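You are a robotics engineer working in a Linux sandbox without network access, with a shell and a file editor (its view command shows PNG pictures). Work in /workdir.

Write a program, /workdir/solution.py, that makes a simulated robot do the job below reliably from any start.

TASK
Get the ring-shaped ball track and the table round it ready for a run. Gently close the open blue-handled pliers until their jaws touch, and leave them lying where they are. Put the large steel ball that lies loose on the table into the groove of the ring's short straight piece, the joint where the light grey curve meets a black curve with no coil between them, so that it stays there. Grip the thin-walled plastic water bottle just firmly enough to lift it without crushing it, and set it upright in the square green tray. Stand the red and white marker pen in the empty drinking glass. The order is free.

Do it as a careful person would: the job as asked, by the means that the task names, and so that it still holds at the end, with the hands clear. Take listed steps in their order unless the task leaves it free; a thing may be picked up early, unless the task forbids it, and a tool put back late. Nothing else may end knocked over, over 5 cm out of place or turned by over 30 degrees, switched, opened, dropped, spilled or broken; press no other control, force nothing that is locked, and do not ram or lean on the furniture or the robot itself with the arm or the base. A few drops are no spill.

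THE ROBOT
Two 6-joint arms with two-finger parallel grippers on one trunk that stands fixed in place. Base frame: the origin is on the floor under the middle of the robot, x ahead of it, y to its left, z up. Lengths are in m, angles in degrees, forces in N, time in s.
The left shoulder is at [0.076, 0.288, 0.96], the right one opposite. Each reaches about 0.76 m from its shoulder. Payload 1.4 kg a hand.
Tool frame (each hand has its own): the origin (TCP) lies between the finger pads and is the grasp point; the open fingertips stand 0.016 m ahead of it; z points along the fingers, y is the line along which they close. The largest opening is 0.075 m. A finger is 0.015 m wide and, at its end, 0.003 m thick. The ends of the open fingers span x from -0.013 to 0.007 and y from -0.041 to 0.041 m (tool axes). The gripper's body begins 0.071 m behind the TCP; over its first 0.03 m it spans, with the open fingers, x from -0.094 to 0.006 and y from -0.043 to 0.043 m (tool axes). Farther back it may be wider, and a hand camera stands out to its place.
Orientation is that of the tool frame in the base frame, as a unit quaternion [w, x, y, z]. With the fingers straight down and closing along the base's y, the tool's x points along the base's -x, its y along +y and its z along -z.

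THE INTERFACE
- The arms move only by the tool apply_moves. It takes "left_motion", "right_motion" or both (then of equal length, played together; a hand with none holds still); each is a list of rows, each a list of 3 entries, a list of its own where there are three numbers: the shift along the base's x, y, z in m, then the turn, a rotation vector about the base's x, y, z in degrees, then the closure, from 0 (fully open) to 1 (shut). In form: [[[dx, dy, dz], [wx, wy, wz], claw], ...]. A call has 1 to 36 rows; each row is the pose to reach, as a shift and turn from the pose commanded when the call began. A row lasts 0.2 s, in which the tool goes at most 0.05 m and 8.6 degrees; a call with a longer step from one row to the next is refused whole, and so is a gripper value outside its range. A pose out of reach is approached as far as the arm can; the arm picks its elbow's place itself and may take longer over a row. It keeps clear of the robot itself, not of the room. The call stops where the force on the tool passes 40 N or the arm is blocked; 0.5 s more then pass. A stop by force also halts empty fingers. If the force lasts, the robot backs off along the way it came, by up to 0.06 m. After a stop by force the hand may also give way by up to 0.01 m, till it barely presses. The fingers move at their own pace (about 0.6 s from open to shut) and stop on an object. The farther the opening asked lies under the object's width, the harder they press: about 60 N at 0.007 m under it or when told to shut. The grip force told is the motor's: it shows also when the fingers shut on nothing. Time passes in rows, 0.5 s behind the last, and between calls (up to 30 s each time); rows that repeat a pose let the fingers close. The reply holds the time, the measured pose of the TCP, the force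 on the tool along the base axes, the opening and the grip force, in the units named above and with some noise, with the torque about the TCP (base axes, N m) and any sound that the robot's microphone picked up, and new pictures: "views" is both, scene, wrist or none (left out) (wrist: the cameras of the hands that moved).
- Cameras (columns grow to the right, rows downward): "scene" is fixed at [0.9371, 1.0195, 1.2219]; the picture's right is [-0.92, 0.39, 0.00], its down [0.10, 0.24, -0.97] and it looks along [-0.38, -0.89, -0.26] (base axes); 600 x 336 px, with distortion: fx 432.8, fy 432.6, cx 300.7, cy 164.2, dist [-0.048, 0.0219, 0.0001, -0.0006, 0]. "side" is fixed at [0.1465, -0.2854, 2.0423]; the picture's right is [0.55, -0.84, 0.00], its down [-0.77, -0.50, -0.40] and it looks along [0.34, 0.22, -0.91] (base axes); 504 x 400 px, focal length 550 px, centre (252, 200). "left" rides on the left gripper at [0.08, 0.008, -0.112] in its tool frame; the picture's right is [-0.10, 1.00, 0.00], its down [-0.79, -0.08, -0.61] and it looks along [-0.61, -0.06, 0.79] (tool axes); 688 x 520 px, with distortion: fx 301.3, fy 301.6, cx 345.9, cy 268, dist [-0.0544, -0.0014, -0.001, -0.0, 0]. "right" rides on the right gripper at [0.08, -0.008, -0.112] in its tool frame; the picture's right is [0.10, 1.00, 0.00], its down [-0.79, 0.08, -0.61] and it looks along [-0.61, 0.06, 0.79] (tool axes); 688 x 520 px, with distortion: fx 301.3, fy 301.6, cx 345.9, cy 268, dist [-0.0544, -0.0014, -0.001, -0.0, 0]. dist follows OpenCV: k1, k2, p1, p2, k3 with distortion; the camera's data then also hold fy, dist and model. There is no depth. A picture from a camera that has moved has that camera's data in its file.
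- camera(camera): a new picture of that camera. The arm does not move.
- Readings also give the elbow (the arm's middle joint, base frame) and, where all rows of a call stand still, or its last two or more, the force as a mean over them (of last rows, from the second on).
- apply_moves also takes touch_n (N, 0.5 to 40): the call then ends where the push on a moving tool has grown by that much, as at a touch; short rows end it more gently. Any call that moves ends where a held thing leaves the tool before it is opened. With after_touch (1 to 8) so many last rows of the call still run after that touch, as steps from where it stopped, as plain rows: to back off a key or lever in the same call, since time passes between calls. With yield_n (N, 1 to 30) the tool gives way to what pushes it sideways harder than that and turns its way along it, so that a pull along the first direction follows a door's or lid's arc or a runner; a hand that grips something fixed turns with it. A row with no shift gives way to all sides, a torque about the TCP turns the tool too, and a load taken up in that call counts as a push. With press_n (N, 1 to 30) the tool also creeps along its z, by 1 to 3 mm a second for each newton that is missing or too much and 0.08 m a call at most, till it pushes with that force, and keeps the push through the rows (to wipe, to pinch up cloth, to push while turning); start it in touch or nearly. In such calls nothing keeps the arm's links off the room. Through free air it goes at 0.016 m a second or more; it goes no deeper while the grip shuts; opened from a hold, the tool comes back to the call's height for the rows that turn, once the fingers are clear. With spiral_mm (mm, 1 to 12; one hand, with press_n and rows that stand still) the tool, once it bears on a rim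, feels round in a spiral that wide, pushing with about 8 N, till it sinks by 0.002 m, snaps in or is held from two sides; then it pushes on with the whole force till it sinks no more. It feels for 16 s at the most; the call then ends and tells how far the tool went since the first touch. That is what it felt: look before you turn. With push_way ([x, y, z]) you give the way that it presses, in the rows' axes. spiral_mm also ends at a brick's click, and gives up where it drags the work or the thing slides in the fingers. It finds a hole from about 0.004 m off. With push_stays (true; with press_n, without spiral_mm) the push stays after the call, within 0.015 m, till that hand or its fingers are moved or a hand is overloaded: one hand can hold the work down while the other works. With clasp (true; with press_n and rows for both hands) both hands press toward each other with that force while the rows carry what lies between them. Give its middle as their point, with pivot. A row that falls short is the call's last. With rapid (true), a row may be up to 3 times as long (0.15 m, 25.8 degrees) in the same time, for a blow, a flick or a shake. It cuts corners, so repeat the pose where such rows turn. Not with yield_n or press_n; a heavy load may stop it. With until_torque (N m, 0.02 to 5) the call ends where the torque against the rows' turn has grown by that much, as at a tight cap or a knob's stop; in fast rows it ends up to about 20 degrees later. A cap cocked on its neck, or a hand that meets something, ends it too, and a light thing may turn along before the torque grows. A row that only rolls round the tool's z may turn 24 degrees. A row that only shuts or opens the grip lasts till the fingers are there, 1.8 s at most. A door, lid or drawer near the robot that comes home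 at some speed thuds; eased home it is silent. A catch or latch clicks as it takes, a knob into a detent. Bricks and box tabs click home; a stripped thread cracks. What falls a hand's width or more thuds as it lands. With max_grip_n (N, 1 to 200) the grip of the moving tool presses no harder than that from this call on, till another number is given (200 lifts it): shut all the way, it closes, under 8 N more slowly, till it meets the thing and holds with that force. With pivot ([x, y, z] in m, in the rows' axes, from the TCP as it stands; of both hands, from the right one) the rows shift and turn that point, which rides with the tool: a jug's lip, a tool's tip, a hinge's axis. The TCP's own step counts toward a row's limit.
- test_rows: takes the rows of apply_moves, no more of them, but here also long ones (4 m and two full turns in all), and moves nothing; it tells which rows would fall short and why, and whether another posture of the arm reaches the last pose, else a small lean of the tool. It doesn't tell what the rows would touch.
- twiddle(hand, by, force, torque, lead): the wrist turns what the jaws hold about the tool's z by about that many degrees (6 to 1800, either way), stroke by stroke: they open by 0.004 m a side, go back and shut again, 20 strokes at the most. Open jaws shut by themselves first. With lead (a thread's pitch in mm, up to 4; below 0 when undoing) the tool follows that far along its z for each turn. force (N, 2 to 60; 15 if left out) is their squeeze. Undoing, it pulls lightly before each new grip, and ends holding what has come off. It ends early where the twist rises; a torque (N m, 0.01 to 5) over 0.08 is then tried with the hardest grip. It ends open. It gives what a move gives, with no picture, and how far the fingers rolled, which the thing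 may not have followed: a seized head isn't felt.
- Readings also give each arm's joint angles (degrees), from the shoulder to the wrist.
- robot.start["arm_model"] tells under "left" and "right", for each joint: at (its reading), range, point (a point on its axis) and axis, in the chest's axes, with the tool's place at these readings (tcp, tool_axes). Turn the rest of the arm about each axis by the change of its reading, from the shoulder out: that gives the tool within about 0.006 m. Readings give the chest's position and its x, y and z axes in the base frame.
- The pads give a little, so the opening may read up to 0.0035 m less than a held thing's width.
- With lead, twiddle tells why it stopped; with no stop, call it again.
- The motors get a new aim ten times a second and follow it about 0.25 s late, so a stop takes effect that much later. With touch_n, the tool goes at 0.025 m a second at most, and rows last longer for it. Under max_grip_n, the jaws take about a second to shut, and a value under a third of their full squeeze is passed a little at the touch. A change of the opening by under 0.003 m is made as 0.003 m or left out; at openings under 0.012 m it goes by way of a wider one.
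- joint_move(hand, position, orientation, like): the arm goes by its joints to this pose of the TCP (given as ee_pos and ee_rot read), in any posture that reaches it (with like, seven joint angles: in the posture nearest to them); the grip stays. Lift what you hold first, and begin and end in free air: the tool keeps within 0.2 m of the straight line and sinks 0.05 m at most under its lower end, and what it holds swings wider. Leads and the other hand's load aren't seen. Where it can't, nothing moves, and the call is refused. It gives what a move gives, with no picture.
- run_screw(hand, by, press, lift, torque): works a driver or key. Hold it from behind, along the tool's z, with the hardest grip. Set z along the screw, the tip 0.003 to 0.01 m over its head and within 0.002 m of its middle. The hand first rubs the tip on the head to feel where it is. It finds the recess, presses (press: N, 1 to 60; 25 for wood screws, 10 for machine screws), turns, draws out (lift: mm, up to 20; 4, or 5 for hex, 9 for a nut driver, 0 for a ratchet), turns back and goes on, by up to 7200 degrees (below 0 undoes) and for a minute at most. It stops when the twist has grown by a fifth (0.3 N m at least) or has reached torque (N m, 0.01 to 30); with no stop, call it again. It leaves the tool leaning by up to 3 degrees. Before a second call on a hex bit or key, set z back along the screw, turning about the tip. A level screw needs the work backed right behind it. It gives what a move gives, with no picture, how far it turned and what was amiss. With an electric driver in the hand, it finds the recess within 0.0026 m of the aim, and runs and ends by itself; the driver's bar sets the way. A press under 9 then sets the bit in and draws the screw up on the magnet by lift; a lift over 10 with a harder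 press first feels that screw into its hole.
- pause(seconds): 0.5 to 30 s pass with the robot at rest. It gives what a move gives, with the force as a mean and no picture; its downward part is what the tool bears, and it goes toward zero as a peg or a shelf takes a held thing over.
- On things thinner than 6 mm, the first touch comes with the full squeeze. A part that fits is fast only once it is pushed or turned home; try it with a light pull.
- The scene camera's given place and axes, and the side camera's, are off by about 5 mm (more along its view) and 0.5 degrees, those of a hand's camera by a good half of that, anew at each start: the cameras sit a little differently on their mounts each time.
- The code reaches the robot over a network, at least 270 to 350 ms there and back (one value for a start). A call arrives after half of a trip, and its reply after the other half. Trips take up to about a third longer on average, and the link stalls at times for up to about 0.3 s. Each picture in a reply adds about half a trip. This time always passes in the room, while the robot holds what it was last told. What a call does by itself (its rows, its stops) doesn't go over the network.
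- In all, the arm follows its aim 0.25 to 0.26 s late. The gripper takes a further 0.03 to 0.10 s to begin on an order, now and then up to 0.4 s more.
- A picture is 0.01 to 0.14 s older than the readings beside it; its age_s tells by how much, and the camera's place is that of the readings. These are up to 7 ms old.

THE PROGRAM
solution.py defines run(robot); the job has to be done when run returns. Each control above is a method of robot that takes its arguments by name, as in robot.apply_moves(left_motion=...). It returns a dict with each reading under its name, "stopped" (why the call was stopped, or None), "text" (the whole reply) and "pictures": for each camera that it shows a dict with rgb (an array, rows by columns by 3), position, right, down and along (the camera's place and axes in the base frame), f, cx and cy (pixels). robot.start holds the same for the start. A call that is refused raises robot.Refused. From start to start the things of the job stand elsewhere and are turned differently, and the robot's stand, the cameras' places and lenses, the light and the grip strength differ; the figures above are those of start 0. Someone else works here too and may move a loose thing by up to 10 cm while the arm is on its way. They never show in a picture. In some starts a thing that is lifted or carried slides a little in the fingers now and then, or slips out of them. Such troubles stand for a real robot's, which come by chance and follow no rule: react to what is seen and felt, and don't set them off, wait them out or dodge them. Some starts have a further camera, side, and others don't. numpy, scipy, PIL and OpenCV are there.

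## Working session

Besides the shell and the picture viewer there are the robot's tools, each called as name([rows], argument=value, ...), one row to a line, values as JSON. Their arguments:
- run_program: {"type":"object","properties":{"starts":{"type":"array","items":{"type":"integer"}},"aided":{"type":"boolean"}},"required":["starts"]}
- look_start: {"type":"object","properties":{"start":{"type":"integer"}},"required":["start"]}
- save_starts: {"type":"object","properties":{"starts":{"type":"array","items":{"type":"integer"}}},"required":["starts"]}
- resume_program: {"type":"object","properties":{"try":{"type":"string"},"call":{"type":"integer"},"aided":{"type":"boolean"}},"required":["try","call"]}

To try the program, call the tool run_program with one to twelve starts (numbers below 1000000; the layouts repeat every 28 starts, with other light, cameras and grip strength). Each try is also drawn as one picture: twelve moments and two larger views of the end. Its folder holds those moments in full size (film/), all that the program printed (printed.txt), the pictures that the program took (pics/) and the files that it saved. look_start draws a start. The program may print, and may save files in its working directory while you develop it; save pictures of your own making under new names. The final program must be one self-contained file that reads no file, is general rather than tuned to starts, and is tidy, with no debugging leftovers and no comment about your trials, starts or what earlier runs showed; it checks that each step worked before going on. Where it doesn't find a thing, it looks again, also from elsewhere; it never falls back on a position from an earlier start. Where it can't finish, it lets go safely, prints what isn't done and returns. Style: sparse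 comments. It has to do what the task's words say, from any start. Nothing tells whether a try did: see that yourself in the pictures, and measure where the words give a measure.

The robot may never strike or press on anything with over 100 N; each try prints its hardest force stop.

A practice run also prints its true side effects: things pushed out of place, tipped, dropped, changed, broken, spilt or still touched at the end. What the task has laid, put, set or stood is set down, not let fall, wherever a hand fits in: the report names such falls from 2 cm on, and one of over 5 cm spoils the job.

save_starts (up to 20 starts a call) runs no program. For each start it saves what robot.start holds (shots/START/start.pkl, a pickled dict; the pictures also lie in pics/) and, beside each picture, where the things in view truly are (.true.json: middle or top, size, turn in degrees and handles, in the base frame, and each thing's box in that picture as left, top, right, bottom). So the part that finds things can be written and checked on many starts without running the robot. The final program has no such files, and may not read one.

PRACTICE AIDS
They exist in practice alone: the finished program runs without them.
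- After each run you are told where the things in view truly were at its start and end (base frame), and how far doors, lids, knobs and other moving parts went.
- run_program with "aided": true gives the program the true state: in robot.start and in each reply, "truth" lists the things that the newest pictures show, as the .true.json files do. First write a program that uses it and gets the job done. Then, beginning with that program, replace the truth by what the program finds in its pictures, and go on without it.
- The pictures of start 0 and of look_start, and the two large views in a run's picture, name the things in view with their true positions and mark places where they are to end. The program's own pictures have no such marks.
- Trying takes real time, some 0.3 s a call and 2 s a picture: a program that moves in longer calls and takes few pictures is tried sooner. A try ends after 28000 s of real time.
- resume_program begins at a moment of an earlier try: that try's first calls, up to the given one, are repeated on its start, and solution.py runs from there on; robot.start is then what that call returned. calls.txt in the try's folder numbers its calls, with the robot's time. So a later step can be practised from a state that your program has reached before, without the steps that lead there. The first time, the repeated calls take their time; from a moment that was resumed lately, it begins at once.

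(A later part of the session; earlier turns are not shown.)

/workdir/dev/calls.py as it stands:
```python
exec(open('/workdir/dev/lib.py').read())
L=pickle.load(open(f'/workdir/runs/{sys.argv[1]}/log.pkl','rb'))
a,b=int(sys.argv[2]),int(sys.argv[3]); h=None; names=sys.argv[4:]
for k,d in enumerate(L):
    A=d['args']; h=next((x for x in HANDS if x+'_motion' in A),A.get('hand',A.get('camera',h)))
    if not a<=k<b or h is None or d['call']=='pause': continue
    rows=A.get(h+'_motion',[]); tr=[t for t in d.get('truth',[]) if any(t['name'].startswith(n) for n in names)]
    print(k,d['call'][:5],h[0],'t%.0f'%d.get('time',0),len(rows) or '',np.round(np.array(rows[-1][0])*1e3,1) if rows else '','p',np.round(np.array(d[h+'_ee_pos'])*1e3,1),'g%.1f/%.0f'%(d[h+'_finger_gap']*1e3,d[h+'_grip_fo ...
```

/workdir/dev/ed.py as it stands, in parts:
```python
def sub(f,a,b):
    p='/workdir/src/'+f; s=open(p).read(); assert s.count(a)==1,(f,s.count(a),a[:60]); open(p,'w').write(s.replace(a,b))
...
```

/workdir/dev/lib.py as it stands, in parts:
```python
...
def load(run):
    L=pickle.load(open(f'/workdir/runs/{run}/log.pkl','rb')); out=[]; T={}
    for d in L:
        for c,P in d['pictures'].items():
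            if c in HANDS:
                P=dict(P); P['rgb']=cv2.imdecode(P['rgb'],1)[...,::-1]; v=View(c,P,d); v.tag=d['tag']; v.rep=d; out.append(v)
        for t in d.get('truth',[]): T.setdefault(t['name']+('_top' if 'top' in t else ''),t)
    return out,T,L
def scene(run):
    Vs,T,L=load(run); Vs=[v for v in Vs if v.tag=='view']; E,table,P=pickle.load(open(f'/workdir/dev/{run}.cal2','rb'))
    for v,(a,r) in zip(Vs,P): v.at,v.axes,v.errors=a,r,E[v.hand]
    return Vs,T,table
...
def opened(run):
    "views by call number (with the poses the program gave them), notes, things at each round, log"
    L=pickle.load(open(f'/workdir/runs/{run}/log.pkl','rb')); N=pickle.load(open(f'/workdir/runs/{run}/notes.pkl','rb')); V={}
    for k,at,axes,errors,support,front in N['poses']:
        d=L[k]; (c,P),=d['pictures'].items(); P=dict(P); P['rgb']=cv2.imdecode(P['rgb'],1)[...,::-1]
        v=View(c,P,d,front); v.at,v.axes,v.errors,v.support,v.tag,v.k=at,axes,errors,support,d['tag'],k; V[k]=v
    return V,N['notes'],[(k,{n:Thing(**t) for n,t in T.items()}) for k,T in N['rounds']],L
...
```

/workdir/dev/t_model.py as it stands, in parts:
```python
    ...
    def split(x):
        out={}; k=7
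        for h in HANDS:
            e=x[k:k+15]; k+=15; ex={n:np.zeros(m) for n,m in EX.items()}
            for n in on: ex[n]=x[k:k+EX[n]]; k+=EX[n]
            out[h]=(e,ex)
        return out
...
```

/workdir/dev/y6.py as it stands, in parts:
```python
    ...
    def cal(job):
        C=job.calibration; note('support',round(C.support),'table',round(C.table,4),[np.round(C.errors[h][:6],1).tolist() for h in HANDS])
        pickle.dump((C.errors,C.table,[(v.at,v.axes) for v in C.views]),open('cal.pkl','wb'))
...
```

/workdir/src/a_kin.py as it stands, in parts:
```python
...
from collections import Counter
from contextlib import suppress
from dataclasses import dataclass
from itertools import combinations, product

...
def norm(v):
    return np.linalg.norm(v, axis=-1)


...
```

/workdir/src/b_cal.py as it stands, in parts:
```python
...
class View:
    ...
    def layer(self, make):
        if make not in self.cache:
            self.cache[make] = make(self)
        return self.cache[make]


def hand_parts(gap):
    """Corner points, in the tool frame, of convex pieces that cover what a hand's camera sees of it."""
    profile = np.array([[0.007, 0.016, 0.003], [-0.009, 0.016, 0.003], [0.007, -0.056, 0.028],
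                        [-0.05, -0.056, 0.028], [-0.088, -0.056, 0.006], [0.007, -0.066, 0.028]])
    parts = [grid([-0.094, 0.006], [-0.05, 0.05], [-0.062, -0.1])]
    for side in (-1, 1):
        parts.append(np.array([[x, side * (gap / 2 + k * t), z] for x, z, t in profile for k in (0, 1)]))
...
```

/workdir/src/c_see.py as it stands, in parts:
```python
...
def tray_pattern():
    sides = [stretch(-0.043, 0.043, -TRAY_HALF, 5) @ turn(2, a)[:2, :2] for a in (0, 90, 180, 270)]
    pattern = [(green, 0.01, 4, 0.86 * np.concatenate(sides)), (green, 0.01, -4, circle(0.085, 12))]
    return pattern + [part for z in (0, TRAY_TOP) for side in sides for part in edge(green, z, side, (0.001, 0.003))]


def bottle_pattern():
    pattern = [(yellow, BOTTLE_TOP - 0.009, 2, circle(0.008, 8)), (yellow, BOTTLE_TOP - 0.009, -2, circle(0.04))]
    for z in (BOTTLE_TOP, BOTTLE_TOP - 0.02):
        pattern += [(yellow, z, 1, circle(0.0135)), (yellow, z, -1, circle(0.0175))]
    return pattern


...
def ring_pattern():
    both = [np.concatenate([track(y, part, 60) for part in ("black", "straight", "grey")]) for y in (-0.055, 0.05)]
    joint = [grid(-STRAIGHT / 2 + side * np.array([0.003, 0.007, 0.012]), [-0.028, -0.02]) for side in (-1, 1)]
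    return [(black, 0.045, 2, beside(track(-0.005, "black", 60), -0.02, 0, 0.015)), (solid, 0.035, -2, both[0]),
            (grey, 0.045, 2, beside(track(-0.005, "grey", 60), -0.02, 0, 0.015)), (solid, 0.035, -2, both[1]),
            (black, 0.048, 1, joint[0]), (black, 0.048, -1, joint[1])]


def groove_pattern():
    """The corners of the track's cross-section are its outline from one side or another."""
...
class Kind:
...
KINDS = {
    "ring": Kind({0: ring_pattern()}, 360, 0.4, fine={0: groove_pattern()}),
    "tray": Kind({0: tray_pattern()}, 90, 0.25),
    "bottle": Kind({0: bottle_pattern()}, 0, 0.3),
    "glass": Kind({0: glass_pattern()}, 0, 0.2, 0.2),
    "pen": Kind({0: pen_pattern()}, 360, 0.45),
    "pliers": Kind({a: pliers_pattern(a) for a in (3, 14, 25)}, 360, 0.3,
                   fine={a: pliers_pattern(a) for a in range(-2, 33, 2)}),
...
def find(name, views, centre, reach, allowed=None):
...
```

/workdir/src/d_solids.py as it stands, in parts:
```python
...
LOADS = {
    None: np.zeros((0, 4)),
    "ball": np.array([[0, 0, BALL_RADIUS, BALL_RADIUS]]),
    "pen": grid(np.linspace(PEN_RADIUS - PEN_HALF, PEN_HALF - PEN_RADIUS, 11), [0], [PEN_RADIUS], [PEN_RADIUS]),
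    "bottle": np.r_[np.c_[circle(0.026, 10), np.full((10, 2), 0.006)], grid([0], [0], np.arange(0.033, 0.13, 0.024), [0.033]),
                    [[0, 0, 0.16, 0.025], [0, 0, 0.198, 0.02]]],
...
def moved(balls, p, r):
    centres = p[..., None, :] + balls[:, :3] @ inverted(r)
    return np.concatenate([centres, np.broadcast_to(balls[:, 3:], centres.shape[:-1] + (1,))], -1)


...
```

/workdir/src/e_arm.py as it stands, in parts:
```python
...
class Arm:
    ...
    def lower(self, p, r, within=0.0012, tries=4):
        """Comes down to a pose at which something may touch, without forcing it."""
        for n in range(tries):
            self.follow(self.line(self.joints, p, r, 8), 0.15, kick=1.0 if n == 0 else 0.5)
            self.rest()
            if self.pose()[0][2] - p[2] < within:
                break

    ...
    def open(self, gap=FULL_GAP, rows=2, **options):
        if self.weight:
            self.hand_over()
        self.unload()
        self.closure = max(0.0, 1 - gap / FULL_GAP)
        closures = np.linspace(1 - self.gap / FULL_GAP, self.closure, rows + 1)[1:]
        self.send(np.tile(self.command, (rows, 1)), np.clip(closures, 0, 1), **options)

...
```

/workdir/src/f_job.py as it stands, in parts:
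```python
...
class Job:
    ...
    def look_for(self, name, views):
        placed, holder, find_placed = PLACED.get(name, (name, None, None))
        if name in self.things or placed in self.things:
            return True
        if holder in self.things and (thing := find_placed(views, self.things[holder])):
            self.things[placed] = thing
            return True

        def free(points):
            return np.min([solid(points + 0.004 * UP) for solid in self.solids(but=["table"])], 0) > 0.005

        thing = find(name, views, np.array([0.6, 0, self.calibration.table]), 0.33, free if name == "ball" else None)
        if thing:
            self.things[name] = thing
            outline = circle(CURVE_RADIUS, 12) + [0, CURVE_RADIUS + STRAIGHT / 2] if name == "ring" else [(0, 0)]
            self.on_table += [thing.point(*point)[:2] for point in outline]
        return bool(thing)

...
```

```bash
cd /workdir && python3 - <<'E'
exec(open('dev/ed.py').read())
sub('a_kin.py',"from contextlib import suppress\n","from contextlib import suppress\nfrom copy import copy\n")
sub('b_cal.py',"""            self.cache[make] = make(self)
        return self.cache[make]
""","""            self.cache[make] = make(self)
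        return self.cache[make]

    def behind(self, balls):
        \"\"\"The same view, with these balls too taken as hiding the scene.\"\"\"
        view = copy(self)
        view.in_front = [*self.in_front, *balls]
        view.cache = {make: layer for make, layer in self.cache.items() if make is not unhidden}
        return view
""")
sub('c_see.py',"""    "ring": Kind({0: ring_pattern()}, 360, 0.4, fine={0: groove_pattern()}),
    "tray": Kind({0: tray_pattern()}, 90, 0.25),
    "bottle": Kind({0: bottle_pattern()}, 0, 0.3),
""","""    "bottle": Kind({0: bottle_pattern()}, 0, 0.3),
    "ring": Kind({0: ring_pattern()}, 360, 0.4, fine={0: groove_pattern()}),
    "tray": Kind({0: tray_pattern()}, 90, 0.25),
""")
sub('f_job.py',"""            return True
        if holder in self.things and""","""            return True
        if name in ("ring", "ball") and "bottle" in self.things:
            views = [view.behind(moved(LOADS["bottle"], self.things["bottle"].at, np.eye(3))) for view in views]
        if holder in self.things and""")
E
cat > dev/t_hide.py <<'E'
exec(open('/workdir/dev/lib.py').read())
import types
for run in sys.argv[1:]:
    V,N,R,L=opened(run); E,table,_=pickle.load(open(f'/workdir/runs/{run}/cal.pkl','rb')); out=[]
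    before=0
    for n,(k,T) in enumerate(R):
        views=[v for j,v in V.items() if before<j<=k and v.tag=='round'][:6]; before=k
        job=Job(types.SimpleNamespace(start=L[k-1])); job.calibration=types.SimpleNamespace(table=table,errors=E)
        job.things={a:t for a,t in T.items() if a not in('ring','ball','seated ball')}
        job.look_for('ring',views); job.look_for('ball',views); r=job.things['ring']; o=T['ring']
        f=lambda T:' '.join('%s%.2f'%(a[0],T[a].score) for a in('ring','ball','seated ball') if a in T)
        d=norm(r.at-o.at)*1e3; b=[a for a in('ball','seated ball') if a in T and a in job.things]; db=norm(T[b[0]].at-job.things[b[0]].at)*1e3 if b else -1
        ds=abs(T[b[0]].score-job.things[b[0]].score) if b else 1
        out.append('ok' if d<1 and 0<=db<1 and ds<.06 else '[%d ring %.0fmm (first %.0fmm) ball %.0fmm %s -> %s]'%(k,d,norm(r.at-R[0][1]['ring'].at)*1e3,db,f(T),f(job.things)))
    print(run,*out,flush=True)
E
export OMP_NUM_THREADS=1; A=$(cd runs; ls -d 035_*); B=$(cd runs; ls -d 033_*)
timeout 560 python3 dev/t_hide.py $A > /tmp/h0.txt 2>&1 &
timeout 560 python3 dev/t_hide.py $B > /tmp/h1.txt 2>&1 &
wait; cat /tmp/h0.txt /tmp/h1.txt
```

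```text
035_start137488 ok ok ok ok ok
035_start272104 ok ok ok ok ok ok
035_start277072 ok ok ok ok ok ok
035_start283549 ok ok ok [303 ring 47mm (first 1mm) ball -1mm r0.63 -> r0.76 s0.91] [381 ring 49mm (first 3mm) ball -1mm r0.64 -> r0.76 s0.91] [447 ring 1mm (first 1mm) ball 3mm r0.66 s0.60 -> r0.82 s0.92] ok ok
035_start284791 ok ok ok ok ok ok
035_start354030 ok ok [195 ring 1mm (first 2mm) ball 1mm r0.84 s0.94 -> r0.84 s0.95] ok ok
035_start433651 ok ok ok ok ok ok
035_start519810 ok ok ok ok ok ok
035_start57238 ok ok ok ok ok ok
035_start785843 ok ok ok ok ok ok ok ok
035_start798506 ok ok ok [263 ring 0mm (first 1mm) ball 2mm r0.86 s0.81 -> r0.86 s0.81] ok
035_start962632 ok ok ok ok ok ok
033_start179753 ok ok ok ok ok
033_start255497 ok ok ok ok ok
033_start255588 ok ok ok ok ok ok
033_start448467 ok ok ok ok ok
033_start462241 ok ok ok ok ok ok ok
033_start516151 ok ok ok ok ok
033_start634138 ok ok ok ok ok
033_start648595 ok ok ok ok ok ok
033_start721117 ok ok ok ok ok
033_start830056 ok ok ok ok ok ok
033_start900776 ok ok ok ok ok
033_start947953 ok ok ok ok ok
```

```bash
cd /workdir; cat > /tmp/t.py <<'E'
import pickle,glob,numpy as np
for f in sorted(glob.glob('/workdir/runs/03[35]*/log.pkl')):
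    L=pickle.load(open(f,'rb')); o=[]
    for tag in ('close_pliers','move_bottle'):
        D=[d for d in L if d['tag']==tag]
        o.append('%s grip %.1f'%(tag[-6:],max(max(d['left_grip_force'],d['right_grip_force']) for d in D)))
    gaps=[min(d['left_finger_gap'],d['right_finger_gap']) for d in L if d['tag']=='move_bottle' and max(d['left_grip_force'],d['right_grip_force'])>4]
    F=max(np.linalg.norm(d[h+'_wrist_force']) for d in L for h in('left','right'))
    snd=[(k,d['tag'],d['text'][d['text'].lower().find('sound'):][:50]) for k,d in enumerate(L) if 'sound' in d.get('text','').lower() or 'heard' in d.get('text','').lower()]
    print(f.split('/')[-2],*o,'gap %.4f'%np.median(gaps),'maxF %.0f'%F,snd)
E
OMP_NUM_THREADS=1 timeout 500 python3 /tmp/t.py; python3 dev/calls.py 035_start433651 308 320 "marker"; python3 dev/calls.py 035_start785843 410 420 "marker"; python3 dev/calls.py 035_start283549 402 414 "water"
```

```text
033_start179753 pliers grip 11.5 bottle grip 7.2 gap 0.0629 maxF 18 []
033_start255497 pliers grip 5.3 bottle grip 10.8 gap 0.0621 maxF 16 []
033_start255588 pliers grip 25.4 bottle grip 10.4 gap 0.0619 maxF 14 []
033_start448467 pliers grip 13.6 bottle grip 10.6 gap 0.0611 maxF 15 []
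033_start462241 pliers grip 6.6 bottle grip 9.0 gap 0.0616 maxF 16 []
033_start516151 pliers grip 4.4 bottle grip 6.0 gap 0.0629 maxF 15 []
033_start634138 pliers grip 17.4 bottle grip 8.1 gap 0.0618 maxF 15 []
033_start648595 pliers grip 24.3 bottle grip 5.0 gap 0.0612 maxF 15 []
033_start721117 pliers grip 29.1 bottle grip 9.3 gap 0.0616 maxF 14 []
033_start830056 pliers grip 33.7 bottle grip 8.7 gap 0.0619 maxF 14 []
033_start900776 pliers grip 27.9 bottle grip 6.7 gap 0.0628 maxF 15 []
033_start947953 pliers grip 52.1 bottle grip 9.4 gap 0.0619 maxF 14 []
035_start137488 pliers grip 9.6 bottle grip 10.1 gap 0.0624 maxF 15 []
035_start272104 pliers grip 34.7 bottle grip 8.5 gap 0.0618 maxF 15 []
035_start277072 pliers grip 5.8 bottle grip 8.6 gap 0.0617 maxF 15 []
035_start283549 pliers grip 24.2 bottle grip 12.4 gap 0.0605 maxF 15 []
035_start284791 pliers grip 22.4 bottle grip 9.0 gap 0.0607 maxF 16 []
035_start354030 pliers grip 6.9 bottle grip 7.1 gap 0.0614 maxF 15 []
035_start433651 pliers grip 6.6 bottle grip 9.6 gap 0.0616 maxF 15 []
035_start519810 pliers grip 24.4 bottle grip 8.2 gap 0.0618 maxF 16 []
035_start57238 pliers grip 22.9 bottle grip 10.1 gap 0.0619 maxF 15 []
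035_start785843 pliers grip 17.5 bottle grip 7.7 gap 0.0627 maxF 15 []
035_start798506 pliers grip 8.6 bottle grip 9.8 gap 0.0623 maxF 15 []
035_start962632 pliers grip 7.4 bottle grip 7.5 gap 0.0627 maxF 15 []
308 apply l t750 3 [-2.3  2.5 -2.3] p [488.2 -56.  770.5] g24.1/0 F [-2  1  4]  [([0.524, -0.029, 0.759], 0)] 
310 apply l t753 3 [-2.2  1.9 -1.7] p [487.8 -56.1 770.2] g24.1/0 F [-3  2  4]  [([0.524, -0.029, 0.759], 0)] 
312 apply l t756 4 [0. 0. 0.] p [486.5 -54.2 769.5] g15.8/26 F [-2  1  4]  [([0.525, -0.031, 0.759], 2)] 
313 apply l t758 4 [0. 0. 0.] p [486.5 -54.2 769.5] g15.8/26 F [-2  1  4]  [([0.525, -0.031, 0.759], 2)] 
314 apply l t762 12 [  9.8 -11.5  85.3] p [484.  -52.  819.2] g0.0/0 F [-1  1  0] stopped in row 11 (left hand): the held thing left the tool; the commanded pose is now the measured one [([0.52, -0.031, 0.758], 36)] 
315 apply l t763 4 [0. 0. 0.] p [484.2 -51.7 819.2] g20.0/0 F [0 0 0]  [([0.52, -0.031, 0.758], 36)] 
316 apply l t766 10 [-18.2   3.4  72.1] p [464.5 -47.3 880. ] g20.0/0 F [ 0  0 -2]  [([0.52, -0.031, 0.758], 36)] 
317 apply r t768 4 [0. 0. 0.] p [ 316.7 -394.6 1033.3] g74.5/0 F [ 0 -1  0]  [([0.52, -0.031, 0.758], 36)] 
318 apply l t773 21 [ -3.3 297.6  85.5] p [463.6 247.6 973.3] g20.0/0 F [ 5 -1  1]  [([0.52, -0.031, 0.758], 36)] 
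319 apply l t778 21 [-146.2  144.4   55.6] p [ 318.1  393.4 1031.3] g20.0/0 F [1 0 1]  [([0.52, -0.031, 0.758], 36)] 
411 apply r t1042 2 [0. 0. 0.] p [506.9 -36.2 766.8] g24.0/0 F [-1 -2  2]  [([0.51, 0.0, 0.759], 18)] 
412 apply r t1044 6 [ 8.3 -2.8 12.2] p [508.7 -38.3 766.7] g24.0/0 F [ 3  3 -1]  [([0.51, 0.0, 0.759], 18)] 
414 apply r t1047 4 [0. 0. 0.] p [509.  -39.  766.8] g16.0/21 F [ 5  2 -1]  [([0.51, 0.0, 0.759], 19)] 
415 apply r t1049 4 [0. 0. 0.] p [509.  -39.  766.8] g16.0/21 F [4 1 1]  [([0.51, 0.0, 0.759], 19)] 
416 apply r t1052 9 [-4.1  3.2 62.7] p [506.1 -40.  808.5] g0.0/43 F [-6 -3  0] stopped in row 7 (right hand): the held thing left the tool; the commanded pose is now the measured one [([0.507, -0.004, 0.759], 18)] 
417 apply l t1053 4 [0. 0. 0.] p [ 315.4  394.6 1033. ] g75.0/0 F [ 0 -1  0]  [([0.507, -0.004, 0.759], 18)] 
418 apply r t1055 4 [0. 0. 0.] p [506.  -39.8 809.1] g19.7/0 F [-4 -1  0]  [([0.507, -0.004, 0.759], 18)] 
419 apply r t1058 11 [  1.5 -14.1  75.6] p [504.1 -51.4 874.1] g19.7/0 F [ 0  1 -3]  [([0.507, -0.004, 0.759], 18)] 
403 apply r t1071 2 [-3.1  0.7  2.7] p [554.6 128.6 873. ] g75.0/0 F [ 5  6 -2]  [([0.567, 0.123, 0.856], 0)] 
405 apply r t1074 2 [ 4.1 -2.   4.8] p [556.3 126.5 874.9] g75.0/0 F [-1 -3 -2]  [([0.567, 0.123, 0.856], 0)] 
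407 apply r t1078 4 [0. 0. 0.] p [556.7 125.8 876.6] g61.2/6 F [0 0 1]  [([0.567, 0.123, 0.856], 0)] 
408 apply r t1080 4 [0. 0. 0.] p [556.7 125.8 876.6] g61.2/6 F [0 0 0]  [([0.567, 0.123, 0.857], 0)] 
409 apply r t1085 14 [-18.6   4.6  69. ] p [542.  130.3 945.3] g35.7/12 F [-4 -6  0] stopped in row 14 (right hand): the held thing left the tool; the commanded pose is now the measured one [([0.553, 0.126, 0.857], 1)] 
410 apply l t1086 4 [0. 0. 0.] p [ 345.5  195.6 1145.5] g74.6/0 F [0 0 0]  [([0.553, 0.126, 0.857], 1)] 
411 apply r t1088 4 [0. 0. 0.] p [542.3 129.9 945.6] g55.6/0 F [0 0 0]  [([0.553, 0.124, 0.856], 0)] 
412 apply r t1092 11 [-71.3  -4.9  11.2] p [473.1 125.8 949.9] g55.6/0 F [ 4  5 -1]  [([0.553, 0.124, 0.856], 0)] 
413 apply l t1096 16 [  5.2 109.7 -71.5] p [ 350.5  303.3 1074. ] g74.6/0 F [ 2 -1  1]  [([0.553, 0.124, 0.856], 0)] 
```

```bash
cd /workdir && cat > dev/t_pl.py <<'E'
import pickle,glob,numpy as np,sys
for f in sorted(g for p in sys.argv[1:] for g in glob.glob(f'/workdir/runs/{p}*/log.pkl')):
    L=pickle.load(open(f,'rb')); o=[]
    for k,d in enumerate(L):
        if d['tag']!='close_pliers': continue
        h=next((x for x in('left','right') if x+'_motion' in d['args']),None)
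        if h: H=h; c=d['args'][h+'_motion'][-1][2]
        else: continue
        if c>.8:
            e=L[k+1] if L[k+1]['call']=='pause' else d
            a=[t['now'] for t in e.get('truth',[]) if t['name']=='pliers handle']
            o.append('%.1f:%.1f/%.0f>%.1f/%.0f@%s'%(75*(1-c),1e3*d[h+'_finger_gap'],d[h+'_grip_force'],1e3*e[h+'_finger_gap'],e[h+'_grip_force'],a and round(a[0])))
    print(f.split('/')[-2][4:],H[0],*o)
E
OMP_NUM_THREADS=1 timeout 500 python3 dev/t_pl.py 033 035
```

```text
start179753 r 12.5:11.8/0>11.8/0@0 9.5:9.3/12>9.6/5@0
start255497 r 12.5:13.4/0>13.4/0@7 9.5:9.8/5>9.8/4@0
start255588 l 12.5:14.0/0>14.0/0@11 9.5:13.3/0>12.2/0@0 8.5:9.0/25>9.0/25@0
start448467 r 12.5:11.5/1>11.5/1@0 9.5:9.3/14>9.6/6@0
start462241 l 12.5:12.9/0>12.9/0@8 9.5:9.0/7>9.0/6@0
start516151 l 12.5:10.4/1>10.4/1@1 9.5:9.9/1>9.9/1@0 8.5:9.3/3>9.0/4@0
start634138 r 12.5:13.0/1>13.0/1@7 9.5:10.8/1>10.8/1@1 8.5:9.0/17>9.0/17@0
start648595 r 12.5:13.0/0>13.0/0@6 9.5:8.9/24>9.1/24@0
start721117 l 12.5:13.1/0>13.1/0@10 9.5:10.3/0>10.3/0@1 8.5:9.4/0>9.4/0@0 7.5:7.6/29>7.9/8@0
start830056 r 12.5:13.9/0>13.9/0@7 9.5:10.0/0>10.0/0@0 8.5:8.7/34>8.7/34@0
start900776 l 12.5:14.0/0>14.0/0@11 9.5:9.4/2>9.6/2@0 8.5:8.4/28>12.4/0@0 7.5:8.6/28>8.6/28@0
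start947953 l 12.5:14.1/1>14.1/1@10 9.5:9.2/52>9.2/52@0
start137488 l 12.5:10.3/1>10.3/1@0 9.5:9.5/9>9.5/10@0
start272104 l 12.5:10.4/0>10.4/0@0 9.5:10.4/0>10.4/0@0 8.5:9.0/4>8.1/35@0
start277072 r 12.5:11.4/6>11.4/6@0 9.5:11.4/6>11.4/6@0
start283549 r 12.5:14.3/1>14.3/1@11 9.5:9.2/24>9.2/24@0
start284791 r 12.5:12.9/0>12.9/0@5 9.5:9.2/22>9.2/22@0
start354030 r 12.5:12.0/1>12.0/1@2 9.5:9.9/7>9.9/7@0
start433651 l 12.5:11.9/1>11.9/1@0 9.5:9.5/7>9.5/6@0
start519810 r 12.5:11.8/1>11.8/1@0 9.5:9.3/15>10.2/1@0 8.5:9.0/24>9.0/24@0
start57238 r 12.5:14.2/1>14.2/1@12 9.5:10.1/0>10.1/0@0 8.5:10.1/0>10.1/0@0 7.5:8.4/23>8.4/23@0
start785843 r 12.5:11.0/1>11.0/1@0 9.5:8.6/12>9.6/0@0 8.5:8.6/18>12.5/0@0
start798506 r 12.5:13.2/1>13.2/1@6 9.5:10.1/9>10.1/8@0
start962632 r 12.5:11.8/7>11.8/7@0 9.5:11.5/7>11.5/7@0 8.5:11.5/7>11.5/7@0 7.5:11.5/7>11.5/7@0 6.5:11.5/7>11.5/7@0 5.5:11.5/7>11.5/7@0
```

```bash
cd /workdir && cat > dev/t_bg.py <<'E'
import pickle,glob,numpy as np,sys
for f in sorted(g for p in sys.argv[1:] for g in glob.glob(f'/workdir/runs/{p}*/log.pkl')):
    L=pickle.load(open(f,'rb')); o=[]; H=None
    for k,d in enumerate(L):
        if d['tag']!='move_bottle': continue
        h=next((x for x in('left','right') if x+'_motion' in d['args']),None)
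        if h and d['args'][h+'_motion'][-1][2]==1:
            o.append('%s%.1f/%.1f'%('S' if 'max_grip_n' in d['args'] else '',1e3*d[h+'_finger_gap'],d[h+'_grip_force']))
        elif h and o and o[-1]!='|': o.append('|') if d[h+'_finger_gap']>.07 and 0 else 0
    print(f.split('/')[-2][9:],*o[:14])
E
OMP_NUM_THREADS=1 timeout 500 python3 dev/t_bg.py 033 035
```

```text
179753 S63.2/6.9 S63.2/7.2 62.9/6.9 62.9/6.9 62.9/6.9 62.9/6.7 62.9/6.4 62.9/6.5 62.9/6.3 62.9/6.6
255497 S62.1/9.6 S62.1/10.8 62.1/10.2 62.1/9.4 62.1/10.0 62.1/9.5 62.1/9.2 62.1/9.7
255588 S61.9/9.9 S61.9/9.9 61.9/10.2 61.9/9.6 61.9/10.4 61.9/9.5 61.9/9.6 61.9/9.9 61.9/9.6
448467 S61.1/10.0 S61.1/10.4 61.1/10.2 61.1/10.1 61.1/10.0 61.1/10.4 61.1/9.8 61.1/10.2
462241 S31.4/6.6 S31.4/6.4 31.4/6.7 S61.6/8.2 S61.6/8.4 61.6/7.8 61.6/7.4 61.6/8.1 61.6/9.0 61.6/7.7 61.6/8.1
516151 S62.9/5.8 S62.9/5.7 62.9/5.4 62.9/4.9 62.9/5.1 62.9/5.1 62.9/5.2 62.9/4.6 62.9/5.4
634138 S62.5/3.7 S62.5/3.5 61.8/8.1 61.8/7.9 61.8/7.5 61.8/7.1 61.8/7.6 61.8/7.7
648595 S61.2/4.8 S61.2/5.0 61.0/5.0
721117 S61.6/9.3 S61.6/9.1 61.6/8.7 61.6/8.9 61.6/8.4 61.6/8.5 61.6/8.7 61.4/8.2
830056 S31.1/5.7 S31.1/5.7 31.1/5.8 S62.6/3.2 S62.6/3.7 61.9/8.1 61.9/8.3 61.9/8.3 61.9/8.2 61.9/8.4 61.9/8.0
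900776 S62.8/6.7 S62.8/6.3 62.8/6.1 62.8/6.3 62.8/6.4 62.8/6.0 62.8/6.4 62.8/5.9 62.8/5.9
947953 S62.2/9.3 S62.2/9.4 61.9/8.4 61.9/8.5 61.9/7.9 61.9/9.0 61.9/9.0 61.9/9.2 61.9/8.4
137488 S62.4/9.5 S62.4/10.1 62.4/9.6 62.4/9.9 62.4/9.9 62.4/9.3 62.4/9.9 62.4/9.0 62.4/9.9
272104 S61.8/8.5 S61.8/8.1 61.8/7.5 61.8/7.4 61.8/7.4 61.8/7.1 61.8/7.4 61.8/7.5
277072 S61.7/8.0 S61.7/8.2 61.7/8.0 61.7/8.1 61.7/7.9 61.7/8.0 61.7/8.0
283549 S31.3/6.4 S31.3/6.4 31.3/6.0 S61.2/6.2 S61.2/6.2 35.7/12.4 S60.9/9.9 S60.9/9.4 S60.9/9.9 60.9/9.9 60.9/9.5 60.5/8.0 60.5/8.3 60.5/7.9
284791 S60.7/8.5 S60.7/8.8 60.7/8.4
354030 S62.7/4.7 S62.7/5.2 61.4/6.6 61.4/6.7 61.4/7.0 61.4/6.2 61.2/6.5 61.2/6.3 61.2/5.1
433651 S62.1/9.6 S62.1/9.4 62.1/9.2 62.1/9.3 61.6/6.5 61.6/6.7 61.6/6.6 61.6/6.9 61.6/7.1
519810 S61.8/7.3 S61.8/7.9 61.8/7.5 61.8/7.4 61.8/6.9 61.8/7.8 61.8/7.2
57238 S61.9/9.4 S61.9/9.8 61.9/9.3 61.9/9.6 61.9/9.3 61.9/9.2 61.9/9.4 61.9/10.1
785843 S31.0/6.8 S31.0/6.3 31.0/7.0 S62.7/7.7 S62.7/7.0 62.7/7.2 62.7/7.3 62.7/7.4 62.7/7.5 62.7/7.4 62.7/7.2
798506 S62.3/9.2 S62.3/9.2 62.3/9.8 62.3/9.0 62.3/9.8 62.3/9.1 62.3/9.3
962632 S62.7/7.5 S62.7/7.0 62.7/6.6 62.7/6.6 62.7/7.0 62.7/7.0 62.7/6.6 62.7/6.7 62.7/6.8
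```

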